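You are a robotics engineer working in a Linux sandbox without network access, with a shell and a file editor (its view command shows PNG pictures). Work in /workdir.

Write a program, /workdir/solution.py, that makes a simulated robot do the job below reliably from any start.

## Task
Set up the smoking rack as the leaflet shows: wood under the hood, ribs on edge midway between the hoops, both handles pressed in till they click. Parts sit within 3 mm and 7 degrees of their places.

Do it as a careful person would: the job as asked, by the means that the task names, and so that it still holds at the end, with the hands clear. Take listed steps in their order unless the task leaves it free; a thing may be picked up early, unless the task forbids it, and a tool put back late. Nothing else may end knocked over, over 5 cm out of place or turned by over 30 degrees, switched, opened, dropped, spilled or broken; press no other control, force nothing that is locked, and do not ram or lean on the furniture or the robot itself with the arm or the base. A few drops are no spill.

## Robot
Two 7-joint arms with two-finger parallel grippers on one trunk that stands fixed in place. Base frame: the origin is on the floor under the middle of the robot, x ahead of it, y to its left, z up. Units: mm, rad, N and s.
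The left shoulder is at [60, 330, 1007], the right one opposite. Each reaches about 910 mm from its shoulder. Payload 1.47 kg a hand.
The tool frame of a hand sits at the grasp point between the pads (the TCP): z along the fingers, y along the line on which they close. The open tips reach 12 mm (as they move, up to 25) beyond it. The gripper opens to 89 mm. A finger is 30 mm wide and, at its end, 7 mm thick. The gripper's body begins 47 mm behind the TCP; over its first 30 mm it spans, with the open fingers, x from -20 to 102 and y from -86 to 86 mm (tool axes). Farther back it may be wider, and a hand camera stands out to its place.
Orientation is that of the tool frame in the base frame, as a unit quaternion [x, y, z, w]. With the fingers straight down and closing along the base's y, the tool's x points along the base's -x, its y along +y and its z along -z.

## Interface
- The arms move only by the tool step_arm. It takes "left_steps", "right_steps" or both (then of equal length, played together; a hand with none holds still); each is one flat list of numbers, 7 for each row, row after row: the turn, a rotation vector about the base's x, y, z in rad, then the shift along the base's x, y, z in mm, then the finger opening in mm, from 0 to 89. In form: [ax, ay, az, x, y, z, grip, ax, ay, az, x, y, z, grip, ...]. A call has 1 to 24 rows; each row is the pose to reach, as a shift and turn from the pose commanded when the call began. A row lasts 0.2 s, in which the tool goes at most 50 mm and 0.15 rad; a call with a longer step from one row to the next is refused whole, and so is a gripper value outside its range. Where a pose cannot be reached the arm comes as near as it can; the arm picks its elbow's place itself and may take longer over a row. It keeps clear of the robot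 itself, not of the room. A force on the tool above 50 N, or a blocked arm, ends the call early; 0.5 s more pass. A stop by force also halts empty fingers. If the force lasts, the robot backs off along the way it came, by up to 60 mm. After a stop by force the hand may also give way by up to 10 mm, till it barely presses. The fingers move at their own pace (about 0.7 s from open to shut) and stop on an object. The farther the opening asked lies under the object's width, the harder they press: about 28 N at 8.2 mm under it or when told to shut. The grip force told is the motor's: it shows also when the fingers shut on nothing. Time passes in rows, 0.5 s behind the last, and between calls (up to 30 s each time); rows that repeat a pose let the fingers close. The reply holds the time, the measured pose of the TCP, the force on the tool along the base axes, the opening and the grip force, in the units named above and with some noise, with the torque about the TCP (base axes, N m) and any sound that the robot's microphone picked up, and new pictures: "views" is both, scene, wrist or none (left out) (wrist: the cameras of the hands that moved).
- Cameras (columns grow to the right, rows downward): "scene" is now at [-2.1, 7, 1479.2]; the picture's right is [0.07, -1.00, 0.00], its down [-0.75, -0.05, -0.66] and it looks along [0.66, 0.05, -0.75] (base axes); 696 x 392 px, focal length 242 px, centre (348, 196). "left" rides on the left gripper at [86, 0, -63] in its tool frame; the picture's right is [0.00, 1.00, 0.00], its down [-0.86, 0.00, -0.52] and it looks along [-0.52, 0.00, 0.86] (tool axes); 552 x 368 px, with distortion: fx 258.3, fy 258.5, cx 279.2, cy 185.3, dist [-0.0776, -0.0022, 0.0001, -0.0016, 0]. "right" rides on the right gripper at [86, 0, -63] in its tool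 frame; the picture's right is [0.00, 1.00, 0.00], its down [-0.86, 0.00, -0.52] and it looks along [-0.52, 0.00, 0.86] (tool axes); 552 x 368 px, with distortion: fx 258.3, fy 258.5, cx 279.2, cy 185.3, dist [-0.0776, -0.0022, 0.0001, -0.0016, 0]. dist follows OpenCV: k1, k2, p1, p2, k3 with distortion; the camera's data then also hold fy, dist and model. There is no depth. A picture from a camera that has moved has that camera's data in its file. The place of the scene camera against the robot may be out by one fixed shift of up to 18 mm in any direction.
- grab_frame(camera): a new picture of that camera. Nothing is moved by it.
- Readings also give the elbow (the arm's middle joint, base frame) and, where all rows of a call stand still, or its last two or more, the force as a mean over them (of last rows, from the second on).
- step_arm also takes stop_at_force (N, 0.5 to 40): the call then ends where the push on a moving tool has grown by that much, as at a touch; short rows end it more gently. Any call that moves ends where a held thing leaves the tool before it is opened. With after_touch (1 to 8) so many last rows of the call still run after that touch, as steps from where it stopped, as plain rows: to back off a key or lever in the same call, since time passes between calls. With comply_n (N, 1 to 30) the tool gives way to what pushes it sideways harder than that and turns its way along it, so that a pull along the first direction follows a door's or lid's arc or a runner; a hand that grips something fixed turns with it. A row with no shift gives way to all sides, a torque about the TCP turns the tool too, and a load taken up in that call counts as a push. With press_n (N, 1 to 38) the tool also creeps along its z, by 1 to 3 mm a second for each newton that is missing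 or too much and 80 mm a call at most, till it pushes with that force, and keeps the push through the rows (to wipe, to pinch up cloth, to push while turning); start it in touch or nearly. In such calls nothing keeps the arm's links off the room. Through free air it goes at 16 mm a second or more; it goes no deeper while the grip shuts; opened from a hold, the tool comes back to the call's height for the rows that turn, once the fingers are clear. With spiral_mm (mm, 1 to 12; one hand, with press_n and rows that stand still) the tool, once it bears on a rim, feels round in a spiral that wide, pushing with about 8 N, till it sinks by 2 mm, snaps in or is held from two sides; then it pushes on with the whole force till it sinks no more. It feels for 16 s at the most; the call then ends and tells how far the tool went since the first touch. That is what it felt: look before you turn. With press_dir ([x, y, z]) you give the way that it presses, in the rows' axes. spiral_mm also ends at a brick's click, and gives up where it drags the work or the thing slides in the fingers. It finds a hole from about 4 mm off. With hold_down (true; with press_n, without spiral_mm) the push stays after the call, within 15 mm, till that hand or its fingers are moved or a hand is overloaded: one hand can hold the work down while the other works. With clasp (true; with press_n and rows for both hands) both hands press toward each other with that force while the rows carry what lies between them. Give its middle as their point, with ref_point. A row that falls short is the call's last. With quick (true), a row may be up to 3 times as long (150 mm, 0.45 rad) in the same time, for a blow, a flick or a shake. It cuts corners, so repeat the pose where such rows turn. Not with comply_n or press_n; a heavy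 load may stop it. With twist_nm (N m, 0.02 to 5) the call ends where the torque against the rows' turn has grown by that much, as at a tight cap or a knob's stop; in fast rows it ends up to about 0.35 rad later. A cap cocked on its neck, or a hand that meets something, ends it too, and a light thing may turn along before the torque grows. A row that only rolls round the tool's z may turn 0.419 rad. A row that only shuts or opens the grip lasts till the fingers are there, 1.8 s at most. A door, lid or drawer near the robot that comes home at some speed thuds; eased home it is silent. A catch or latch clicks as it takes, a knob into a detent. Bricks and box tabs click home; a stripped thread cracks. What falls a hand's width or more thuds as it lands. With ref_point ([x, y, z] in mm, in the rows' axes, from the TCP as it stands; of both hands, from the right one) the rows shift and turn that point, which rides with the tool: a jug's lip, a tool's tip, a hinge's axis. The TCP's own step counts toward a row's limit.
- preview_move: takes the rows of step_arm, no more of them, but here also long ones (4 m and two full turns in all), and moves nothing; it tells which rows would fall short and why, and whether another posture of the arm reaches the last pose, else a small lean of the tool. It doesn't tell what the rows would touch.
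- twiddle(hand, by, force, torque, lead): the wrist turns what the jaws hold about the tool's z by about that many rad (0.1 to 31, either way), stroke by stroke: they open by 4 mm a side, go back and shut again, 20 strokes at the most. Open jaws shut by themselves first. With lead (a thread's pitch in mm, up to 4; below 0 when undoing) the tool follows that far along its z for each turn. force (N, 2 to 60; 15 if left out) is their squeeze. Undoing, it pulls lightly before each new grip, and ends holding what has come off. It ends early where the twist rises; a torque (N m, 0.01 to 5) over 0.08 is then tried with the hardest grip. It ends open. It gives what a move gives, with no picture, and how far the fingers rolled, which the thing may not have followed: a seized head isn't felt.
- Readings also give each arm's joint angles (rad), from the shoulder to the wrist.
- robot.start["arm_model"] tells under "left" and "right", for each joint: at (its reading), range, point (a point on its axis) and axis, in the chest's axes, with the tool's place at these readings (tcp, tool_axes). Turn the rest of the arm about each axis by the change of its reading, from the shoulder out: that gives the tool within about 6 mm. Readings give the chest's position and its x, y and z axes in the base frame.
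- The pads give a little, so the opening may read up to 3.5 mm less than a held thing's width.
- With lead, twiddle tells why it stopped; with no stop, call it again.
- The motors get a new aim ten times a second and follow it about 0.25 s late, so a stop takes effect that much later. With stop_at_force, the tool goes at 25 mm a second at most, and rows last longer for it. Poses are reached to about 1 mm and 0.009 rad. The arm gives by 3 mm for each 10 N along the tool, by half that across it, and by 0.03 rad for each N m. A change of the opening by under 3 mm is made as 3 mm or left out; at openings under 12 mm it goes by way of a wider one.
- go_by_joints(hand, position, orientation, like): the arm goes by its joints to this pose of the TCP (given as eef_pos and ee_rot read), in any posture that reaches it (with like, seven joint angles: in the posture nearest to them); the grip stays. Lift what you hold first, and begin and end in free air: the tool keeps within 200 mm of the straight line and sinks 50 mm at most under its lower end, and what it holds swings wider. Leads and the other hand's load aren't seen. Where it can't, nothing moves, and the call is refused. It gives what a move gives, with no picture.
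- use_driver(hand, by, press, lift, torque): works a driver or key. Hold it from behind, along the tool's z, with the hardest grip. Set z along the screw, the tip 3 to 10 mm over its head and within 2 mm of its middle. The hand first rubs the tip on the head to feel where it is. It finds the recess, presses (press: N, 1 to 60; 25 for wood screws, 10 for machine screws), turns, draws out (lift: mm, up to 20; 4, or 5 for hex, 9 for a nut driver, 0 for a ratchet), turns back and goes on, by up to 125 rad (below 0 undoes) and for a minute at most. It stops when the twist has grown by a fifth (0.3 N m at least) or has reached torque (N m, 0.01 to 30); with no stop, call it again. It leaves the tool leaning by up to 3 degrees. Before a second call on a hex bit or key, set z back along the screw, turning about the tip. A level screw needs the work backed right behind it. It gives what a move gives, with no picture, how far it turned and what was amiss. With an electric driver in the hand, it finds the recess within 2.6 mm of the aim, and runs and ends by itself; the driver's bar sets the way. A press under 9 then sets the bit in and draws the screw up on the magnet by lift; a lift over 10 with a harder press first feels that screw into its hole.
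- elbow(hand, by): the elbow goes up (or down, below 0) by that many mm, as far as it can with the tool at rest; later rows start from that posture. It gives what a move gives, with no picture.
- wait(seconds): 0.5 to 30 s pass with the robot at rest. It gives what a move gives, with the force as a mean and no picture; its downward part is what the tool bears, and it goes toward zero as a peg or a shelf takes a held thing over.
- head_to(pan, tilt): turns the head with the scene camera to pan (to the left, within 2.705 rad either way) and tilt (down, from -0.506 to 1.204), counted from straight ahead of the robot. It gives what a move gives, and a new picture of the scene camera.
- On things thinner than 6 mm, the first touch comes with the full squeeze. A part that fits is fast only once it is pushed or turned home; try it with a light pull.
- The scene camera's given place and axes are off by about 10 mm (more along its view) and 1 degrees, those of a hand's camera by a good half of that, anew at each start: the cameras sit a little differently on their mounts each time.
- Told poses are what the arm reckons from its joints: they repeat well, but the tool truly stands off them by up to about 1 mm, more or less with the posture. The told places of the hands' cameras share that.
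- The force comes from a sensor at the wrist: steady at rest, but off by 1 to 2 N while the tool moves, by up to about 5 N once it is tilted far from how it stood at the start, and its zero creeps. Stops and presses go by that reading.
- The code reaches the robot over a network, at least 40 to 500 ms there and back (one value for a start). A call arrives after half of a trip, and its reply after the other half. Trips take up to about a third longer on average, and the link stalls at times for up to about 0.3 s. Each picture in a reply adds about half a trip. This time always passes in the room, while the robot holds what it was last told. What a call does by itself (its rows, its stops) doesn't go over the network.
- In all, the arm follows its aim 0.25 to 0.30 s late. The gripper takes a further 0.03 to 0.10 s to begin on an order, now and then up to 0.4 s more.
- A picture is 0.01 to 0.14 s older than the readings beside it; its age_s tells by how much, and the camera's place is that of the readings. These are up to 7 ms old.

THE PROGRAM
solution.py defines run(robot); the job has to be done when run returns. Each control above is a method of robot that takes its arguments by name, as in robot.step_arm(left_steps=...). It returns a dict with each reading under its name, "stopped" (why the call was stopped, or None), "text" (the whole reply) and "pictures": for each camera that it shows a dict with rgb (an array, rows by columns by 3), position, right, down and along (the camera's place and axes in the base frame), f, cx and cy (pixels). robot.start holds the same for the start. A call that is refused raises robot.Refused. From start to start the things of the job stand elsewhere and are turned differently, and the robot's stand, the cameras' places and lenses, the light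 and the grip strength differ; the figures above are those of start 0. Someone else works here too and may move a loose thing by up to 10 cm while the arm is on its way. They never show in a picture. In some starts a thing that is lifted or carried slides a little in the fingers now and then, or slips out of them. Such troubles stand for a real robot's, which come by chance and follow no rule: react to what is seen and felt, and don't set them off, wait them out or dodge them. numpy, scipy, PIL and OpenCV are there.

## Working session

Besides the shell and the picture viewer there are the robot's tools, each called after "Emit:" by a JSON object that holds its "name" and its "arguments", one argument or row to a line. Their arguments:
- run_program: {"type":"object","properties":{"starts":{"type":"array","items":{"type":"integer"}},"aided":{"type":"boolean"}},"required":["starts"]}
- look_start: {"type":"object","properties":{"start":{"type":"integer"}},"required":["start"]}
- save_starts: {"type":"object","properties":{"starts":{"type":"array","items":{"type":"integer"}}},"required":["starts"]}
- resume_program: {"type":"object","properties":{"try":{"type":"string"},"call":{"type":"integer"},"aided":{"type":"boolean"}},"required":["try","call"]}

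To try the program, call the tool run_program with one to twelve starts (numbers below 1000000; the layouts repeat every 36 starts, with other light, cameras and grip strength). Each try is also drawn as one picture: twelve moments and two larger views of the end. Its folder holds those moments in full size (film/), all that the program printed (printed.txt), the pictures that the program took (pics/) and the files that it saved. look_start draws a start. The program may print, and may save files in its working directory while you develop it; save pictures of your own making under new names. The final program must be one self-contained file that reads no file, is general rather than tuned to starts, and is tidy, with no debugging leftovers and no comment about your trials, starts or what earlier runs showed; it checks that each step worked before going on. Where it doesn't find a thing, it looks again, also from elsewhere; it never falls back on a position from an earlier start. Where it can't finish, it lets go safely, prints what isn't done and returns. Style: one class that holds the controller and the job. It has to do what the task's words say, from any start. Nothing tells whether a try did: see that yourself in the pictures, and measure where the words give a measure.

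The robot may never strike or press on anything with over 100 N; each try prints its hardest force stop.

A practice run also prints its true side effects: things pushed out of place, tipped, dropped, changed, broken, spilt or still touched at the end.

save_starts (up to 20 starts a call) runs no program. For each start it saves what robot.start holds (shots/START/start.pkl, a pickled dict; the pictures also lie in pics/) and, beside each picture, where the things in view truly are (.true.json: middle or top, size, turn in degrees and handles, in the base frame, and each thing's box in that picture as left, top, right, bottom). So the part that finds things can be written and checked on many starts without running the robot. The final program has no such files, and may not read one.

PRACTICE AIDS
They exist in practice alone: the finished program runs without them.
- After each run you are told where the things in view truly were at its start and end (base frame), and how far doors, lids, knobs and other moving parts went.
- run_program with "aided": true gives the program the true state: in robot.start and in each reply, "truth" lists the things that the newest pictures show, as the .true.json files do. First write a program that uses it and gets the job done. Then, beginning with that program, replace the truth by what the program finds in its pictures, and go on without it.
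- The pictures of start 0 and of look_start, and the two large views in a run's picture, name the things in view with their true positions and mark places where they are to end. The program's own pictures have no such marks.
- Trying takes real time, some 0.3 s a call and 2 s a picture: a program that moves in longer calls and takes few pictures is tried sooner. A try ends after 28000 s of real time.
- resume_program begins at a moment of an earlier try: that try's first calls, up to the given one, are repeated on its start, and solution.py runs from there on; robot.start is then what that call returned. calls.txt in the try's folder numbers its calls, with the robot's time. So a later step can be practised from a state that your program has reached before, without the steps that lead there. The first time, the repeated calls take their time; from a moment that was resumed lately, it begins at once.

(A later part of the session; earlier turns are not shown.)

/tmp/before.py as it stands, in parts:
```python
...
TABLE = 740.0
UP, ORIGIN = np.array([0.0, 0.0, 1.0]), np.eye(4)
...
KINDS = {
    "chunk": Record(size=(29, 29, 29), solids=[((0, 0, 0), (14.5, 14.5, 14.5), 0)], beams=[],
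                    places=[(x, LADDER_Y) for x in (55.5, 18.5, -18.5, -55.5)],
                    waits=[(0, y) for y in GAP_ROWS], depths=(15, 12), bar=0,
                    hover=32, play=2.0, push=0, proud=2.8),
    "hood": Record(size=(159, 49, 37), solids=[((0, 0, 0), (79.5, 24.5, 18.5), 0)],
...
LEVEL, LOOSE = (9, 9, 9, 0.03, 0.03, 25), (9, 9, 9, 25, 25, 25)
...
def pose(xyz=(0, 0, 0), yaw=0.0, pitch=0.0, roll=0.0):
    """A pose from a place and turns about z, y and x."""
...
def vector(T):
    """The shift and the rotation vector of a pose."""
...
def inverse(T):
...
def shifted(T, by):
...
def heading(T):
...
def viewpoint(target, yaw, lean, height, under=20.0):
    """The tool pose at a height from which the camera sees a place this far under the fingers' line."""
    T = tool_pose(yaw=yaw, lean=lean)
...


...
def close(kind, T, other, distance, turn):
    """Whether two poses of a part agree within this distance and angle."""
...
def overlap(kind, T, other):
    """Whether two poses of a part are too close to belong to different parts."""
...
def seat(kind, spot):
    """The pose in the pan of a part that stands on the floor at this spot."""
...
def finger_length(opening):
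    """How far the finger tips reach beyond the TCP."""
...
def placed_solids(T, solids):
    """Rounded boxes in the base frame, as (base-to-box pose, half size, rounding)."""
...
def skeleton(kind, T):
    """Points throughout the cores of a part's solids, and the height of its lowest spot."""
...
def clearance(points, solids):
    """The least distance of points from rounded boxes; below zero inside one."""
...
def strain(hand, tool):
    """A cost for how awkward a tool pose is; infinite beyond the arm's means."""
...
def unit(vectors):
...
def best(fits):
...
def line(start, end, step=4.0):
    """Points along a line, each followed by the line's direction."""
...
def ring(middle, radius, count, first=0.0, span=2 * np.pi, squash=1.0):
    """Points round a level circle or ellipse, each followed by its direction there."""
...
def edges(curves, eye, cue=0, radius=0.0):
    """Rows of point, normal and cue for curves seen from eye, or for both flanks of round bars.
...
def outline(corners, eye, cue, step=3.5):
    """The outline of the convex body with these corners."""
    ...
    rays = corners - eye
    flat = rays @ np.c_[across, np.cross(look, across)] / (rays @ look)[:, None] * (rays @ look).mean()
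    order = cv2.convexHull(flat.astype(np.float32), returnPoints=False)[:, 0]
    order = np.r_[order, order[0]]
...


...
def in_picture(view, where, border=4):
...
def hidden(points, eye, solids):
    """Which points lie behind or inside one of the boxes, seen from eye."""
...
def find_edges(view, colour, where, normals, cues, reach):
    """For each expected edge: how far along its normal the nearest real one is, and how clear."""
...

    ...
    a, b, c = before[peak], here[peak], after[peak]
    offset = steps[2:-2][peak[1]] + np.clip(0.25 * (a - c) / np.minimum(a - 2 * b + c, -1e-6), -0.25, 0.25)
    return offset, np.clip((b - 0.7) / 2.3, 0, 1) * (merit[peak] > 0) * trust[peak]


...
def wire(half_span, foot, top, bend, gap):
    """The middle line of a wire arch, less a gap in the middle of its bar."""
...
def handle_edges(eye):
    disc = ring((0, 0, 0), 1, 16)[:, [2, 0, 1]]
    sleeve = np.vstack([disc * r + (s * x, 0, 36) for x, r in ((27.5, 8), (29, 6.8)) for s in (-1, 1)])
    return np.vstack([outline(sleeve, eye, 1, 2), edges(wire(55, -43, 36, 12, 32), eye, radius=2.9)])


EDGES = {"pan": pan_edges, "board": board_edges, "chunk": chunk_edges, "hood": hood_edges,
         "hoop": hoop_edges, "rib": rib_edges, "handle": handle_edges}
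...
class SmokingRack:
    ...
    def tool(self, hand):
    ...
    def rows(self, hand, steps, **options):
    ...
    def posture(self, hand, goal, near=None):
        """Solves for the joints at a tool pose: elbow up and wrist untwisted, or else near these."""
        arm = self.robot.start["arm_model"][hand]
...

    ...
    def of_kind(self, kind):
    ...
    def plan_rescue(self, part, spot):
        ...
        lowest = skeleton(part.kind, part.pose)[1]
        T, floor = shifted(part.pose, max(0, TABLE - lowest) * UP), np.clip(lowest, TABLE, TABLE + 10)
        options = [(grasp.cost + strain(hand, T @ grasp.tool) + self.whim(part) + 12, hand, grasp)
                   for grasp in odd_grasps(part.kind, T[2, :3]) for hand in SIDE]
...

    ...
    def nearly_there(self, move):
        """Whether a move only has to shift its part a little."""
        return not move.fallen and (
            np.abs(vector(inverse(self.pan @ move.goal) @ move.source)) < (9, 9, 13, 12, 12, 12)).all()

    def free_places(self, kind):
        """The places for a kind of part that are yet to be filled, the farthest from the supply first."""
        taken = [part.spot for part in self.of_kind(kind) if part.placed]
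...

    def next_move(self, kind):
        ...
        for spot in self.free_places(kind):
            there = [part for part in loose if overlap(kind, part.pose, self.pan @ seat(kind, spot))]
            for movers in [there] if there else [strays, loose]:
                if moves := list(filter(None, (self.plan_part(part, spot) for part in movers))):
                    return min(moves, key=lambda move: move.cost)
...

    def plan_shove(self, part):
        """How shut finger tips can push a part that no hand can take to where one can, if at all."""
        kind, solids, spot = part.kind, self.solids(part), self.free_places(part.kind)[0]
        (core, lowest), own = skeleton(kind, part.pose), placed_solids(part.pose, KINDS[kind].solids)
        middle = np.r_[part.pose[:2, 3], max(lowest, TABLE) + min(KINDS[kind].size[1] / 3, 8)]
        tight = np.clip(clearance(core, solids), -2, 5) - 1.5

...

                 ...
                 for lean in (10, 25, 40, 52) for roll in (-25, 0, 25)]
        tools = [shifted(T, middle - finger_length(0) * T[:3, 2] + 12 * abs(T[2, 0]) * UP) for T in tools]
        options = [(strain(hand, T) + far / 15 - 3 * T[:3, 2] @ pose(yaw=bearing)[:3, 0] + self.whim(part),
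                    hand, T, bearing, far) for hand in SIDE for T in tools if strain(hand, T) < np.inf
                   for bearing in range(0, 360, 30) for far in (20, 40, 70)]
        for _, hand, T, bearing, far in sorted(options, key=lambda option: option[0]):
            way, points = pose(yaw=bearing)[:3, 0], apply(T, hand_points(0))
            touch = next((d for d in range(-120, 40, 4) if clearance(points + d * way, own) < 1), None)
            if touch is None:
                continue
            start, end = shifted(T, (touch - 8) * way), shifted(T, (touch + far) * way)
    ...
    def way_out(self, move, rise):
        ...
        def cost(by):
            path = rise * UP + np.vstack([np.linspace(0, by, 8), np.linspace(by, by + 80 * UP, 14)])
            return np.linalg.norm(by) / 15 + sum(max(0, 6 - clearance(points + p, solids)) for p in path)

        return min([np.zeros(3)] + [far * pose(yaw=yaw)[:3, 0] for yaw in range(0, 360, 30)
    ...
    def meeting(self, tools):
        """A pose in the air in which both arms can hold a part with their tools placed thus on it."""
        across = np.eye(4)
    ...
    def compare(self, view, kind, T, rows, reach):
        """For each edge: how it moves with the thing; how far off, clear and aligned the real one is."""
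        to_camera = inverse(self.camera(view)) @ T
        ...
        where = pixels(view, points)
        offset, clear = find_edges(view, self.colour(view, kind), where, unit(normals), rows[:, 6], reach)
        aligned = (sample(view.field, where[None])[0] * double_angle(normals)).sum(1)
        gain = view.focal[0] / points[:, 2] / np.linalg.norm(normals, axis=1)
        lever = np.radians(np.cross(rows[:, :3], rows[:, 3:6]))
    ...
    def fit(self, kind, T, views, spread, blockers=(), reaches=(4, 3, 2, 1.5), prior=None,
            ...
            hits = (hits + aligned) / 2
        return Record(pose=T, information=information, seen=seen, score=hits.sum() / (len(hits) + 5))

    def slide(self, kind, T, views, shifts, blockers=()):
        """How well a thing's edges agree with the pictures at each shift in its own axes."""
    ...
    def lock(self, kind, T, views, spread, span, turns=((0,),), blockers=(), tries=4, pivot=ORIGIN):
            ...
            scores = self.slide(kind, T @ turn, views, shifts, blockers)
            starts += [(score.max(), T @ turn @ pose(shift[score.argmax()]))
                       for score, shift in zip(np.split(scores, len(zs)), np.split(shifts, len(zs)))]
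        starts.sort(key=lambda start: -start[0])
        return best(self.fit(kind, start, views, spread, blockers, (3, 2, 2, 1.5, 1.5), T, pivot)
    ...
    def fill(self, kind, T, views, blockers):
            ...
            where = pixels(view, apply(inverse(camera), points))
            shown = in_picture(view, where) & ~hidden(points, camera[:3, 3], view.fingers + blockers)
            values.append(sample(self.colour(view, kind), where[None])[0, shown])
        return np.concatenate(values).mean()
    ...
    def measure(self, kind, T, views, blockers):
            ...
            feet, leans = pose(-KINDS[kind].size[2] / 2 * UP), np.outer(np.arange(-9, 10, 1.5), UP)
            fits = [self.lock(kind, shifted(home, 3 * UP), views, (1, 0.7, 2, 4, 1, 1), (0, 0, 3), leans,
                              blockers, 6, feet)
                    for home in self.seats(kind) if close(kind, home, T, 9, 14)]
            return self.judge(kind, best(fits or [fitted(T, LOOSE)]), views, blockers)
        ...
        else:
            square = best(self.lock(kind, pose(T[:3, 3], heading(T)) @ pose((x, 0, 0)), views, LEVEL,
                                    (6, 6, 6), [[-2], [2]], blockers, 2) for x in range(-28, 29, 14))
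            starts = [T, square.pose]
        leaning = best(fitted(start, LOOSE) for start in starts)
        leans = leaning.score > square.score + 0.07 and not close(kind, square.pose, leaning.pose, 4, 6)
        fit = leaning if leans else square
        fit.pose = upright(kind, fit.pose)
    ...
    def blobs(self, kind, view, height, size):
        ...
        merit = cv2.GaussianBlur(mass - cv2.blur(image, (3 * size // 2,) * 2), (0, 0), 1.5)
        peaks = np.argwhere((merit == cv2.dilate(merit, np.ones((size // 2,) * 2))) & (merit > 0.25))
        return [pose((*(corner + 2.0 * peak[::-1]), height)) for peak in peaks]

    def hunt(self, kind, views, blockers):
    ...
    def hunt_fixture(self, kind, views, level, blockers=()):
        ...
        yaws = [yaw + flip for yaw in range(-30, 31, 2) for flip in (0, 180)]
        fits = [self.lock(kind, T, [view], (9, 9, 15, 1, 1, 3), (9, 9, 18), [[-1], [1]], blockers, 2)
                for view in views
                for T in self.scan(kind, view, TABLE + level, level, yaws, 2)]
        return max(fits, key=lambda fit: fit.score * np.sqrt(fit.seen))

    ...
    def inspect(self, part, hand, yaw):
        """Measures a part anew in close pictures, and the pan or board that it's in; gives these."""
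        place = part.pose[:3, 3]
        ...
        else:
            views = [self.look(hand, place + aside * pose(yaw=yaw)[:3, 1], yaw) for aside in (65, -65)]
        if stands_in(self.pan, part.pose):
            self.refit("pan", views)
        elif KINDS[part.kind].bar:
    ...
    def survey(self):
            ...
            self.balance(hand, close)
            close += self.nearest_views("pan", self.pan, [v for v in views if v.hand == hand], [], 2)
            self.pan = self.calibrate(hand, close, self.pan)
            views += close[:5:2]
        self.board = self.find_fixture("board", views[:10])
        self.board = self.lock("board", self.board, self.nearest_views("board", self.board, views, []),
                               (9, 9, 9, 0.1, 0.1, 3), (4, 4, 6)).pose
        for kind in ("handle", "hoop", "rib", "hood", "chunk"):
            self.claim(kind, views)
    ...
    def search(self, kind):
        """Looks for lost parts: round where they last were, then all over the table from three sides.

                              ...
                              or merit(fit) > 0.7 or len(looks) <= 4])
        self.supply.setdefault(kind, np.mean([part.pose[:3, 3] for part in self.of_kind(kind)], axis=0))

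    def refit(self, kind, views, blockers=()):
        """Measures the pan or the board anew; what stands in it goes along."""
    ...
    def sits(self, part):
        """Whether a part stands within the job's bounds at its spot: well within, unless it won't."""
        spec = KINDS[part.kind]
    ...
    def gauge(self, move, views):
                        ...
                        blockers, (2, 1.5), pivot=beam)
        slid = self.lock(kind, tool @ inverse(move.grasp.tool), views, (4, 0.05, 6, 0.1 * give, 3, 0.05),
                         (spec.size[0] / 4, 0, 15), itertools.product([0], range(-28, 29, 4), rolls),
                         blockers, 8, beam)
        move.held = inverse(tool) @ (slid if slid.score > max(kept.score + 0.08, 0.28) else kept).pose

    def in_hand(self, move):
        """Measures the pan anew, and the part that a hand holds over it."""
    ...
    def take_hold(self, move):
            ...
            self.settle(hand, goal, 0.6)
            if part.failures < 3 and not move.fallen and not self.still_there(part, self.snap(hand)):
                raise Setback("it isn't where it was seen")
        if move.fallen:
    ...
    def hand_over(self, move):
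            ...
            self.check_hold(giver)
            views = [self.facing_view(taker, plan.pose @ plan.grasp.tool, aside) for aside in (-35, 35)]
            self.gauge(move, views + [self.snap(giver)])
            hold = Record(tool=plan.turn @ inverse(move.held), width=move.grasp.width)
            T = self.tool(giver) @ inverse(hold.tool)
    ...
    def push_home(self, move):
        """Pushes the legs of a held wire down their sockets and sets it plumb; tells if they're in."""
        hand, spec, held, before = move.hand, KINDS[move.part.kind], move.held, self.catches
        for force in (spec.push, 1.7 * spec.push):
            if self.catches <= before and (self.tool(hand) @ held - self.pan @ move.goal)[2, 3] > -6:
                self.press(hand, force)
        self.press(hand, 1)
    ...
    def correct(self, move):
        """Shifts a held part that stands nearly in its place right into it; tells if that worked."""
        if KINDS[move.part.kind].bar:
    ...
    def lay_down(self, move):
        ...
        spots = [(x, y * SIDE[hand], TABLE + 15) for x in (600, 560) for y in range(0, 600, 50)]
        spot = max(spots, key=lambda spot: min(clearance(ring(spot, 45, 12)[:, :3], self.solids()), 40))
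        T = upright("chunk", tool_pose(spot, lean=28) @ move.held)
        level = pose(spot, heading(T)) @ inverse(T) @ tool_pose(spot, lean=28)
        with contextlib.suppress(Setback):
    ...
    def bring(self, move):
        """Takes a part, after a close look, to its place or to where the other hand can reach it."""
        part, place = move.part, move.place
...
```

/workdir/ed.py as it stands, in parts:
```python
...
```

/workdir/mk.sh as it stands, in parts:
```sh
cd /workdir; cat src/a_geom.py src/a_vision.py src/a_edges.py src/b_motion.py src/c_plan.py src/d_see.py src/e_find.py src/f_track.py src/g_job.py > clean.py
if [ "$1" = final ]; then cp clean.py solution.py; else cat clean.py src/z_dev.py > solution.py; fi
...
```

```bash
cd /workdir && cat > /tmp/wrap.py <<'E'
import sys; sys.path.insert(0,'/workdir')
from ed import sub
sub('a_edges','''    sleeve = np.vstack([disc * r + (s * x, 0, 36) for x, r in ((27.5, 8), (29, 6.8)) for s in (-1, 1)])
    return np.vstack([outline(sleeve, eye, 1, 2), edges(wire(55, -43, 36, 12, 32), eye, radius=2.9)])
''','''    sleeve = np.vstack([disc * r + (s * x, 0, 36)
                        for x, r in ((27.5, 8), (29, 6.8)) for s in (-1, 1)])
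    return np.vstack([outline(sleeve, eye, 1, 2),
                      edges(wire(55, -43, 36, 12, 32), eye, radius=2.9)])
''')
sub('a_geom','''"""The tool pose at a height from which the camera sees a place this far under the fingers' line."""''',
 '''"""The tool pose at a height whose camera sees a place this far under the fingers' line."""''')
sub('a_vision','''    flat = rays @ np.c_[across, np.cross(look, across)] / (rays @ look)[:, None] * (rays @ look).mean()
''','''    flat = (rays @ np.c_[across, np.cross(look, across)]
            / (rays @ look)[:, None] * (rays @ look).mean())
''')
sub('a_vision','''    offset = steps[2:-2][peak[1]] + np.clip(0.25 * (a - c) / np.minimum(a - 2 * b + c, -1e-6), -0.25, 0.25)
''','''    offset = (steps[2:-2][peak[1]]
              + np.clip(0.25 * (a - c) / np.minimum(a - 2 * b + c, -1e-6), -0.25, 0.25))
''')
sub('b_motion','''"""Solves for the joints at a tool pose: elbow up and wrist untwisted, or else near these."""''',
 '''"""Solves for the joints at a tool pose: elbow up and wrist untwisted, or near these."""''')
sub('c_plan','''        T, floor = shifted(part.pose, max(0, TABLE - lowest) * UP), np.clip(lowest, TABLE, TABLE + 10)
''','''        T, floor = (shifted(part.pose, max(0, TABLE - lowest) * UP),
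                    np.clip(lowest, TABLE, TABLE + 10))
''')
sub('c_plan','''        return not move.fallen and (
            np.abs(vector(inverse(self.pan @ move.goal) @ move.source)) < (9, 9, 13, 12, 12, 12)).all()
''','''        return not move.fallen and (np.abs(vector(inverse(self.pan @ move.goal) @ move.source))
                                    < (9, 9, 13, 12, 12, 12)).all()
''')
sub('c_plan','''"""The places for a kind of part that are yet to be filled, the farthest from the supply first."""''',
 '''"""The unfilled places for a kind of part, the farthest from the supply first."""''')
sub('c_plan','''            there = [part for part in loose if overlap(kind, part.pose, self.pan @ seat(kind, spot))]
''','''            there = [part for part in loose
                     if overlap(kind, part.pose, self.pan @ seat(kind, spot))]
''')
sub('c_plan','''"""How shut finger tips can push a part that no hand can take to where one can, if at all."""''',
 '''"""A way, if any, for shut finger tips to push a part to where a hand can take it."""''')
sub('c_plan','''        (core, lowest), own = skeleton(kind, part.pose), placed_solids(part.pose, KINDS[kind].solids)
''','''        (core, lowest), own = (skeleton(kind, part.pose),
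                               placed_solids(part.pose, KINDS[kind].solids))
''')
sub('c_plan','''        tools = [shifted(T, middle - finger_length(0) * T[:3, 2] + 12 * abs(T[2, 0]) * UP) for T in tools]
        options = [(strain(hand, T) + far / 15 - 3 * T[:3, 2] @ pose(yaw=bearing)[:3, 0] + self.whim(part),
                    hand, T, bearing, far) for hand in SIDE for T in tools if strain(hand, T) < np.inf
''','''        tools = [shifted(T, middle - finger_length(0) * T[:3, 2] + 12 * abs(T[2, 0]) * UP)
                 for T in tools]
        options = [(strain(hand, T) + far / 15 - 3 * T[:3, 2] @ pose(yaw=bearing)[:3, 0]
                    + self.whim(part), hand, T, bearing, far)
                   for hand in SIDE for T in tools if strain(hand, T) < np.inf
''')
sub('c_plan','''            touch = next((d for d in range(-120, 40, 4) if clearance(points + d * way, own) < 1), None)
''','''            touch = next((d for d in range(-120, 40, 4)
                          if clearance(points + d * way, own) < 1), None)
''')
sub('c_plan','''            return np.linalg.norm(by) / 15 + sum(max(0, 6 - clearance(points + p, solids)) for p in path)
''','''            return (np.linalg.norm(by) / 15
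                    + sum(max(0, 6 - clearance(points + p, solids)) for p in path))
''')
sub('c_plan','''"""A pose in the air in which both arms can hold a part with their tools placed thus on it."""''',
 '''"""A pose in the air in which both arms can hold a part with their tools thus on it."""''')
sub('d_see','''"""For each edge: how it moves with the thing; how far off, clear and aligned the real one is."""''',
 '''"""How each edge moves with a thing, and how far off, clear and aligned it's seen."""''')
sub('d_see','''        offset, clear = find_edges(view, self.colour(view, kind), where, unit(normals), rows[:, 6], reach)
''','''        offset, clear = find_edges(view, self.colour(view, kind), where, unit(normals),
                                   rows[:, 6], reach)
''')
sub('d_see','''        return Record(pose=T, information=information, seen=seen, score=hits.sum() / (len(hits) + 5))
''','''        return Record(pose=T, information=information, seen=seen,
                      score=hits.sum() / (len(hits) + 5))
''')
sub('d_see','''            starts += [(score.max(), T @ turn @ pose(shift[score.argmax()]))
                       for score, shift in zip(np.split(scores, len(zs)), np.split(shifts, len(zs)))]
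''','''            starts += [(score.max(), T @ turn @ pose(shift[score.argmax()])) for score, shift
                       in zip(np.split(scores, len(zs)), np.split(shifts, len(zs)))]
''')
sub('e_find','''            shown = in_picture(view, where) & ~hidden(points, camera[:3, 3], view.fingers + blockers)
''','''            shown = (in_picture(view, where)
                     & ~hidden(points, camera[:3, 3], view.fingers + blockers))
''')
sub('e_find','''            fits = [self.lock(kind, shifted(home, 3 * UP), views, (1, 0.7, 2, 4, 1, 1), (0, 0, 3), leans,
                              blockers, 6, feet)
''','''            fits = [self.lock(kind, shifted(home, 3 * UP), views, (1, 0.7, 2, 4, 1, 1), (0, 0, 3),
                              leans, blockers, 6, feet)
''')
sub('e_find','''            square = best(self.lock(kind, pose(T[:3, 3], heading(T)) @ pose((x, 0, 0)), views, LEVEL,
                                    (6, 6, 6), [[-2], [2]], blockers, 2) for x in range(-28, 29, 14))
''','''            square = best(self.lock(kind, pose(T[:3, 3], heading(T)) @ pose((x, 0, 0)), views,
                                    LEVEL, (6, 6, 6), [[-2], [2]], blockers, 2)
                          for x in range(-28, 29, 14))
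''')
sub('e_find','''        leans = leaning.score > square.score + 0.07 and not close(kind, square.pose, leaning.pose, 4, 6)
''','''        leans = (leaning.score > square.score + 0.07
                 and not close(kind, square.pose, leaning.pose, 4, 6))
''')
sub('e_find','''        peaks = np.argwhere((merit == cv2.dilate(merit, np.ones((size // 2,) * 2))) & (merit > 0.25))
''','''        peaks = np.argwhere((merit == cv2.dilate(merit, np.ones((size // 2,) * 2)))
                            & (merit > 0.25))
''')
sub('e_find','''        fits = [self.lock(kind, T, [view], (9, 9, 15, 1, 1, 3), (9, 9, 18), [[-1], [1]], blockers, 2)
                for view in views
                for T in self.scan(kind, view, TABLE + level, level, yaws, 2)]
''','''        fits = [self.lock(kind, T, [view], (9, 9, 15, 1, 1, 3), (9, 9, 18), [[-1], [1]],
                          blockers, 2)
                for view in views for T in self.scan(kind, view, TABLE + level, level, yaws, 2)]
''')
sub('f_track','''"""Measures a part anew in close pictures, and the pan or board that it's in; gives these."""''',
 '''"""Measures a part, and the pan or board that it's in, in close pictures; gives these."""''')
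sub('f_track','''            views = [self.look(hand, place + aside * pose(yaw=yaw)[:3, 1], yaw) for aside in (65, -65)]
''','''            views = [self.look(hand, place + aside * pose(yaw=yaw)[:3, 1], yaw)
                     for aside in (65, -65)]
''')
sub('f_track','''            close += self.nearest_views("pan", self.pan, [v for v in views if v.hand == hand], [], 2)
''','''            close += self.nearest_views("pan", self.pan,
                                        [v for v in views if v.hand == hand], [], 2)
''')
sub('f_track','''        self.board = self.lock("board", self.board, self.nearest_views("board", self.board, views, []),
''','''        self.board = self.lock("board", self.board,
                               self.nearest_views("board", self.board, views, []),
''')
sub('f_track','''Looks for lost parts: round where they last were, then all over the table from three sides.''','''Looks for lost parts: round where they last were, then everywhere from three sides.''')
sub('f_track','''        self.supply.setdefault(kind, np.mean([part.pose[:3, 3] for part in self.of_kind(kind)], axis=0))
''','''        self.supply.setdefault(
            kind, np.mean([part.pose[:3, 3] for part in self.of_kind(kind)], axis=0))
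''')
sub('f_track','''"""Whether a part stands within the job's bounds at its spot: well within, unless it won't."""''',
 '''"""Whether a part stands within the job's bounds at its spot; well within, at first."""''')
sub('f_track','''        slid = self.lock(kind, tool @ inverse(move.grasp.tool), views, (4, 0.05, 6, 0.1 * give, 3, 0.05),
                         (spec.size[0] / 4, 0, 15), itertools.product([0], range(-28, 29, 4), rolls),
                         blockers, 8, beam)
        move.held = inverse(tool) @ (slid if slid.score > max(kept.score + 0.08, 0.28) else kept).pose
''','''        slid = self.lock(kind, tool @ inverse(move.grasp.tool), views,
                         (4, 0.05, 6, 0.1 * give, 3, 0.05), (spec.size[0] / 4, 0, 15),
                         itertools.product([0], range(-28, 29, 4), rolls), blockers, 8, beam)
        move.held = inverse(tool) @ (
            slid if slid.score > max(kept.score + 0.08, 0.28) else kept).pose
''')
sub('g_job','''            if part.failures < 3 and not move.fallen and not self.still_there(part, self.snap(hand)):
''','''            if (part.failures < 3 and not move.fallen
                    and not self.still_there(part, self.snap(hand))):
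''')
sub('g_job','''            views = [self.facing_view(taker, plan.pose @ plan.grasp.tool, aside) for aside in (-35, 35)]
''','''            views = [self.facing_view(taker, plan.pose @ plan.grasp.tool, aside)
                     for aside in (-35, 35)]
''')
sub('g_job','''"""Pushes the legs of a held wire down their sockets and sets it plumb; tells if they're in."""''',
 '''"""Pushes a held wire down its sockets and sets it plumb; tells whether it's in."""''')
sub('g_job','''            if self.catches <= before and (self.tool(hand) @ held - self.pan @ move.goal)[2, 3] > -6:
''','''            if (self.catches <= before
                    and (self.tool(hand) @ held - self.pan @ move.goal)[2, 3] > -6):
''')
sub('g_job','''"""Shifts a held part that stands nearly in its place right into it; tells if that worked."""''',
 '''"""Shifts a held part that is nearly in its place right into it; tells if that worked."""''')
sub('g_job','''        spot = max(spots, key=lambda spot: min(clearance(ring(spot, 45, 12)[:, :3], self.solids()), 40))
''','''        spot = max(spots, key=lambda spot: min(
            clearance(ring(spot, 45, 12)[:, :3], self.solids()), 40))
''')
sub('g_job','''"""Takes a part, after a close look, to its place or to where the other hand can reach it."""''',
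 '''"""Takes a part, after a close look, to its place or into the other hand's reach."""''')
# blank lines between the files
def edge(f,head,tail):
    t=open('src/'+f+'.py').read().strip('\n')
    open('src/'+f+'.py','w').write('\n'*head+t+'\n'*(tail+1))
edge('a_geom',0,0);edge('a_vision',2,0);edge('a_edges',2,0);edge('b_motion',2,0)
for f in ('c_plan','d_see','e_find','f_track','g_job'): edge(f,1,0)
E
python3 /tmp/wrap.py && sh mk.sh final && awk 'length>100' solution.py; python3 - <<'E'
import ast
def norm(p):
    t=ast.parse(open(p).read())
    for n in ast.walk(t):
        if isinstance(n,(ast.FunctionDef,ast.ClassDef,ast.Module)) and ast.get_docstring(n): n.body[0].value.value=''
    return ast.dump(t)
print(norm('/tmp/before.py')==norm('/workdir/solution.py'))
import re
s=open('/workdir/solution.py').read()
print(len(re.findall(r'\n\n\n\n',s)), len(re.findall(r'\n\n\n ',s)))
E
md5sum solution.py; df -h /workdir | tail -1
```

```text
1850 solution.py
True
0 0
b748b800c2269c16e7ae96f17bfaf36b  solution.py
/dev/vda        252G  6.9G   75G   9% /
```

Emit:
{"name": "run_program", "arguments": {
  "starts": [129,130,131,132,133,134],
  "aided": false
}}

```text
start 129: the program ran to its end; ended at 1416 s after 881 calls; force stops 0; side effects: none; picture: runs/033_start129/film.png
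truly, at the start (base frame, mm): smoking pan middle [705.0, 50.0, 749.0], turned -86.0 degrees; hickory chunk middle [611.0, -198.0, 764.0], turned 127.0 degrees; hickory chunk middle [534.0, -192.0, 754.0], turned -4.0 degrees; hickory chunk middle [617.0, -294.0, 764.0], turned 3.0 degrees; hickory chunk middle [549.0, -411.0, 754.0], turned -70.0 degrees; smoke hood middle [563.0, 341.0, 768.0], turned 4.0 degrees; wire hoop middle [690.0, 245.0, 775.0], turned -86.0 degrees; wire hoop middle [687.0, 281.0, 775.0], turned -86.0 degrees; wire hoop middle [685.0, 317.0, 775.0], turned -86.0 degrees; wire hoop middle [683.0, 353.0, 775.0], turned -86.0 degrees; wire hoop middle [680.0, 389.0, 775.0], turned -86.0 degrees; rib portion middle [711.0, -177.0, 779.0], turned -84.0 degrees; rib portion middle [715.0, -239.0, 779.0], turned -86.0 degrees; rib portion middle [719.0, -301.0, 779.0], turned -88.0 degrees; rib portion middle [723.0, -363.0, 779.0], turned -90.0 degrees; carrying handle middle [678.0, 431.0, 794.0], turned -86.0 degrees
truly, at the end (base frame, mm): smoking pan middle [696.0, 52.0, 749.0], turned -86.0 degrees; smoke hood middle [690.0, 155.0, 763.0], turned 93.0 degrees; wire hoop middle [700.0, -18.0, 770.0], turned -86.0 degrees; wire hoop middle [703.0, -62.0, 770.0], turned -86.0 degrees; wire hoop middle [695.0, 70.0, 770.0], turned -86.0 degrees; wire hoop middle [698.0, 26.0, 770.0], turned -86.0 degrees; wire hoop middle [692.0, 114.0, 770.0], turned -86.0 degrees; rib portion middle [701.0, -41.0, 774.0], turned -87.0 degrees; rib portion middle [698.0, 4.0, 774.0], turned -86.0 degrees; rib portion middle [697.0, 47.0, 774.0], turned -86.0 degrees; rib portion middle [693.0, 91.0, 774.0], turned -86.0 degrees; carrying handle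 middle [687.0, 197.0, 789.0], turned -86.0 degrees; carrying handle middle [705.0, -94.0, 789.0], turned -86.0 degrees; hoop board middle [637.0, 356.0, 752.0], turned -86.0 degrees; rib board middle [677.0, -273.0, 745.0], turned -86.0 degrees
The rack is set up.

start 130: the program ran to its end; ended at 1339 s after 887 calls; force stops 0; side effects: none; picture: runs/033_start130/film.png
truly, at the start (base frame, mm): smoking pan middle [700.0, -25.0, 749.0], turned -96.0 degrees; hickory chunk middle [528.0, -179.0, 759.0], turned 40.0 degrees; hickory chunk middle [501.0, -232.0, 754.0], turned 114.0 degrees; hickory chunk middle [493.0, -343.0, 754.0], turned -44.0 degrees; hickory chunk middle [584.0, -440.0, 764.0], turned -50.0 degrees; smoke hood middle [648.0, 288.0, 768.0], turned -6.0 degrees; wire hoop middle [757.0, 172.0, 775.0], turned -96.0 degrees; wire hoop middle [761.0, 208.0, 775.0], turned -96.0 degrees; wire hoop middle [765.0, 243.0, 775.0], turned -96.0 degrees; wire hoop middle [768.0, 279.0, 775.0], turned -96.0 degrees; wire hoop middle [772.0, 315.0, 775.0], turned -96.0 degrees; rib portion middle [729.0, -232.0, 779.0], turned 76.0 degrees; rib portion middle [661.0, -298.0, 779.0], turned 95.0 degrees; rib portion middle [681.0, -370.0, 779.0], turned -98.0 degrees; rib portion middle [675.0, -432.0, 779.0], turned -100.0 degrees; carrying handle middle [777.0, 357.0, 794.0], turned -96.0 degrees
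truly, at the end (base frame, mm): smoking pan middle [695.0, -23.0, 749.0], turned -96.0 degrees; smoke hood middle [705.0, 80.0, 763.0], turned -96.0 degrees; wire hoop middle [688.0, -92.0, 770.0], turned -96.0 degrees; wire hoop middle [697.0, -4.0, 770.0], turned -96.0 degrees; wire hoop middle [693.0, -48.0, 770.0], turned -96.0 degrees; wire hoop middle [684.0, -136.0, 770.0], turned -96.0 degrees; wire hoop middle [701.0, 39.0, 770.0], turned -95.0 degrees; rib portion middle [686.0, -114.0, 774.0], turned 84.0 degrees; rib portion middle [699.0, 18.0, 774.0], turned 84.0 degrees; rib portion middle [695.0, -27.0, 774.0], turned -96.0 degrees; rib portion middle [691.0, -70.0, 774.0], turned -96.0 degrees; carrying handle middle [710.0, 123.0, 789.0], turned -96.0 degrees; carrying handle middle [680.0, -168.0, 789.0], turned -96.0 degrees; rib board middle [644.0, -336.0, 745.0], turned -96.0 degrees; hoop board middle [724.0, 290.0, 752.0], turned -96.0 degrees
The rack is set up.

start 131: the program ran to its end; ended at 1441 s after 966 calls; force stops 0; side effects: none; picture: runs/033_start131/film.png
truly, at the start (base frame, mm): smoking pan middle [704.0, -104.0, 749.0], turned -88.0 degrees; hickory chunk middle [620.0, -390.0, 764.0], turned 169.0 degrees; hickory chunk middle [539.0, -389.0, 760.0], turned 60.0 degrees; hickory chunk middle [811.0, -323.0, 760.0], turned -157.0 degrees; hickory chunk middle [527.0, -497.0, 754.0], turned 139.0 degrees; smoke hood middle [578.0, 202.0, 768.0], turned 1.0 degrees; wire hoop middle [701.0, 101.0, 775.0], turned -89.0 degrees; wire hoop middle [700.0, 137.0, 775.0], turned -89.0 degrees; wire hoop middle [699.0, 173.0, 775.0], turned -89.0 degrees; wire hoop middle [699.0, 209.0,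 775.0], turned -89.0 degrees; wire hoop middle [698.0, 245.0, 775.0], turned -89.0 degrees; rib portion middle [715.0, -319.0, 779.0], turned -87.0 degrees; rib portion middle [716.0, -381.0, 779.0], turned -89.0 degrees; rib portion middle [650.0, -446.0, 779.0], turned 91.0 degrees; rib portion middle [720.0, -505.0, 779.0], turned -93.0 degrees; carrying handle middle [697.0, 287.0, 794.0], turned -89.0 degrees
truly, at the end (base frame, mm): smoking pan middle [698.0, -104.0, 749.0], turned -89.0 degrees; smoke hood middle [696.0, -1.0, 763.0], turned 91.0 degrees; wire hoop middle [699.0, -218.0, 770.0], turned -89.0 degrees; wire hoop middle [699.0, -174.0, 770.0], turned -89.0 degrees; wire hoop middle [698.0, -130.0, 770.0], turned -89.0 degrees; wire hoop middle [698.0, -86.0, 770.0], turned -89.0 degrees; wire hoop middle [697.0, -42.0, 770.0], turned -89.0 degrees; rib portion middle [699.0, -196.0, 774.0], turned -89.0 degrees; rib portion middle [698.0, -109.0, 774.0], turned -89.0 degrees; rib portion middle [697.0, -63.0, 774.0], turned 91.0 degrees; rib portion middle [698.0, -152.0, 774.0], turned -89.0 degrees; carrying handle middle [700.0, -250.0, 789.0], turned -89.0 degrees; carrying handle middle [696.0, 42.0, 789.0], turned -89.0 degrees; rib board middle [677.0, -413.0, 745.0], turned -89.0 degrees; hoop board middle [653.0, 214.0, 752.0], turned -89.0 degrees
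The rack is set up.

start 132: the program ran to its end; ended at 1564 s after 1025 calls; force stops 0; side effects: none; picture: runs/033_start132/film.png
truly, at the start (base frame, mm): smoking pan middle [707.0, -29.0, 749.0], turned -84.0 degrees; hickory chunk middle [584.0, -120.0, 754.0], turned -155.0 degrees; hickory chunk middle [562.0, -326.0, 754.0], turned -34.0 degrees; hickory chunk middle [579.0, -472.0, 760.0], turned 61.0 degrees; smoke hood middle [581.0, 276.0, 768.0], turned 0.0 degrees; wire hoop middle [702.0, 172.0, 775.0], turned -90.0 degrees; wire hoop middle [701.0, 208.0, 775.0], turned -90.0 degrees; wire hoop middle [701.0, 244.0, 775.0], turned -90.0 degrees; wire hoop middle [701.0, 280.0, 775.0], turned -90.0 degrees; wire hoop middle [701.0, 316.0, 775.0], turned -90.0 degrees; rib portion middle [738.0, -249.0, 779.0], turned -83.0 degrees; rib portion middle [733.0, -294.0, 779.0], turned -81.0 degrees; rib portion middle [767.0, -357.0, 779.0], turned 104.0 degrees; rib portion middle [751.0, -445.0, 779.0], turned 139.0 degrees; carrying handle middle [701.0, 358.0, 794.0], turned -90.0 degrees; carrying handle middle [700.0, 402.0, 794.0], turned -90.0 degrees
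truly, at the end (base frame, mm): smoking pan middle [703.0, -29.0, 749.0], turned -85.0 degrees; smoke hood middle [693.0, 75.0, 763.0], turned 95.0 degrees; wire hoop middle [714.0, -142.0, 770.0], turned -84.0 degrees; wire hoop middle [706.0, -55.0, 770.0], turned -84.0 degrees; wire hoop middle [701.0, -11.0, 770.0], turned -85.0 degrees; wire hoop middle [710.0, -98.0, 770.0], turned -84.0 degrees; wire hoop middle [697.0, 33.0, 770.0], turned -85.0 degrees; rib portion middle [712.0, -120.0, 774.0], turned -85.0 degrees; rib portion middle [708.0, -77.0, 774.0], turned -84.0 degrees; rib portion middle [699.0, 12.0, 774.0], turned 96.0 degrees; rib portion middle [704.0, -34.0, 774.0], turned 95.0 degrees; carrying handle middle [689.0, 117.0, 789.0], turned -84.0 degrees; carrying handle middle [717.0, -174.0, 789.0], turned -84.0 degrees; hoop board middle [656.0, 286.0, 752.0], turned -90.0 degrees; rib board middle [706.0, -345.0, 745.0], turned -85.0 degrees
hoop: it slipped out
hoop: it slipped out
handle: the arm was stopped on its way
The rack is set up.

start 133: the program ran to its end; ended at 1412 s after 907 calls; force stops 0; side effects: none; picture: runs/033_start133/film.png
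truly, at the start (base frame, mm): smoking pan middle [692.0, -6.0, 749.0], turned -97.0 degrees; hickory chunk middle [483.0, -177.0, 754.0], turned 3.0 degrees; hickory chunk middle [534.0, -234.0, 764.0], turned 163.0 degrees; hickory chunk middle [606.0, -463.0, 759.0], turned -77.0 degrees; hickory chunk middle [549.0, -432.0, 764.0], turned 6.0 degrees; smoke hood middle [602.0, 309.0, 768.0], turned -6.0 degrees; wire hoop middle [711.0, 194.0, 775.0], turned -96.0 degrees; wire hoop middle [715.0, 230.0, 775.0], turned -96.0 degrees; wire hoop middle [718.0, 265.0, 775.0], turned -96.0 degrees; wire hoop middle [722.0, 301.0, 775.0], turned -96.0 degrees; wire hoop middle [725.0, 337.0, 775.0], turned -96.0 degrees; rib portion middle [676.0, -227.0, 779.0], turned -94.0 degrees; rib portion middle [670.0, -288.0, 779.0], turned -96.0 degrees; rib portion middle [594.0, -337.0, 779.0], turned -99.0 degrees; rib portion middle [696.0, -378.0, 779.0], turned -7.0 degrees; carrying handle middle [729.0, 379.0, 794.0], turned -96.0 degrees
truly, at the end (base frame, mm): smoking pan middle [687.0, -4.0, 749.0], turned -97.0 degrees; smoke hood middle [700.0, 99.0, 763.0], turned -97.0 degrees; wire hoop middle [678.0, -73.0, 770.0], turned -97.0 degrees; wire hoop middle [689.0, 14.0, 770.0], turned -97.0 degrees; wire hoop middle [684.0, -29.0, 770.0], turned -97.0 degrees; wire hoop middle [673.0, -117.0, 770.0], turned -96.0 degrees; wire hoop middle [694.0, 58.0, 770.0], turned -97.0 degrees; rib portion middle [692.0, 36.0, 774.0], turned -97.0 degrees; rib portion middle [687.0, -9.0, 774.0], turned -97.0 degrees; rib portion middle [681.0, -52.0, 774.0], turned -97.0 degrees; rib portion middle [675.0, -96.0, 774.0], turned -97.0 degrees; carrying handle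 middle [705.0, 141.0, 789.0], turned -97.0 degrees; carrying handle middle [669.0, -149.0, 789.0], turned -97.0 degrees; rib board middle [627.0, -315.0, 745.0], turned -96.0 degrees; hoop board middle [677.0, 312.0, 752.0], turned -96.0 degrees
The rack is set up.

start 134: the program ran to its end; ended at 1838 s after 1000 calls; force stops 0; side effects: none; picture: runs/033_start134/film.png
truly, at the start (base frame, mm): smoking pan middle [727.0, -9.0, 749.0], turned -90.0 degrees; hickory chunk middle [527.0, -310.0, 760.0], turned 42.0 degrees; hickory chunk middle [589.0, -285.0, 764.0], turned -93.0 degrees; hickory chunk middle [522.0, -369.0, 759.0], turned -79.0 degrees; hickory chunk middle [600.0, -482.0, 754.0], turned 71.0 degrees; smoke hood middle [607.0, 303.0, 768.0], turned -5.0 degrees; wire hoop middle [718.0, 189.0, 775.0], turned -95.0 degrees; wire hoop middle [721.0, 225.0, 775.0], turned -95.0 degrees; wire hoop middle [724.0, 261.0, 775.0], turned -95.0 degrees; wire hoop middle [727.0, 297.0, 775.0], turned -95.0 degrees; wire hoop middle [730.0, 333.0, 775.0], turned -95.0 degrees; rib portion middle [707.0, -228.0, 779.0], turned -91.0 degrees; rib portion middle [704.0, -290.0, 779.0], turned -93.0 degrees; rib portion middle [750.0, -343.0, 779.0], turned 104.0 degrees; rib portion middle [698.0, -414.0, 779.0], turned -97.0 degrees; carrying handle middle [733.0, 375.0, 794.0], turned -95.0 degrees
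truly, at the end (base frame, mm): smoking pan middle [722.0, -9.0, 749.0], turned -90.0 degrees; smoke hood middle [722.0, 96.0, 763.0], turned -90.0 degrees; wire hoop middle [723.0, -123.0, 770.0], turned -89.0 degrees; wire hoop middle [722.0, 9.0, 770.0], turned -90.0 degrees; wire hoop middle [722.0, -35.0, 770.0], turned 90.0 degrees; wire hoop middle [723.0, -79.0, 770.0], turned -90.0 degrees; wire hoop middle [722.0, 53.0, 770.0], turned -90.0 degrees; rib portion middle [722.0, 31.0, 774.0], turned -90.0 degrees; rib portion middle [723.0, -13.0, 774.0], turned -89.0 degrees; rib portion middle [722.0, -101.0, 774.0], turned 91.0 degrees; rib portion middle [722.0, -57.0, 774.0], turned -90.0 degrees; carrying handle middle [723.0, -155.0, 789.0], turned -90.0 degrees; carrying handle middle [722.0, 137.0, 789.0], turned -90.0 degrees; rib board middle [663.0, -319.0, 745.0], turned -93.0 degrees; hoop board middle [682.0, 307.0, 752.0], turned -95.0 degrees
chunk: the arm was stopped on its way
hoop: the arm was stopped on its way
hoop: it slipped out
The rack is set up.
```

```bash
cd /workdir && cat keep.sh; sh keep.sh; ls runs/033_start132; for s in 129 130 131 132 133 134; do echo == $s; grep -n -i -E "thud|snap|click|pop|stopp|left the" runs/033_start$s/calls.txt | cut -c1-200 | head -20; done; head -5 runs/033_start132/calls.txt
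```

```text
cd /workdir; for d in runs/*; do n=$(basename $d); if [ -d $d/pics ] && [ ! -d data/$n ]; then mkdir -p data/$n; cp $d/pics/*.png data/$n/; fi; done; du -sh data
2.0G	data
calls.txt
film
film.png
pics
printed.txt
solution.py
== 129
== 130
== 131
== 132
== 133
== 134
1 4.0 s go_by_joints
2 7.4 s go_by_joints
3 8.6 s go_by_joints
4 8.7 s grab_frame
5 11.1 s go_by_joints
```

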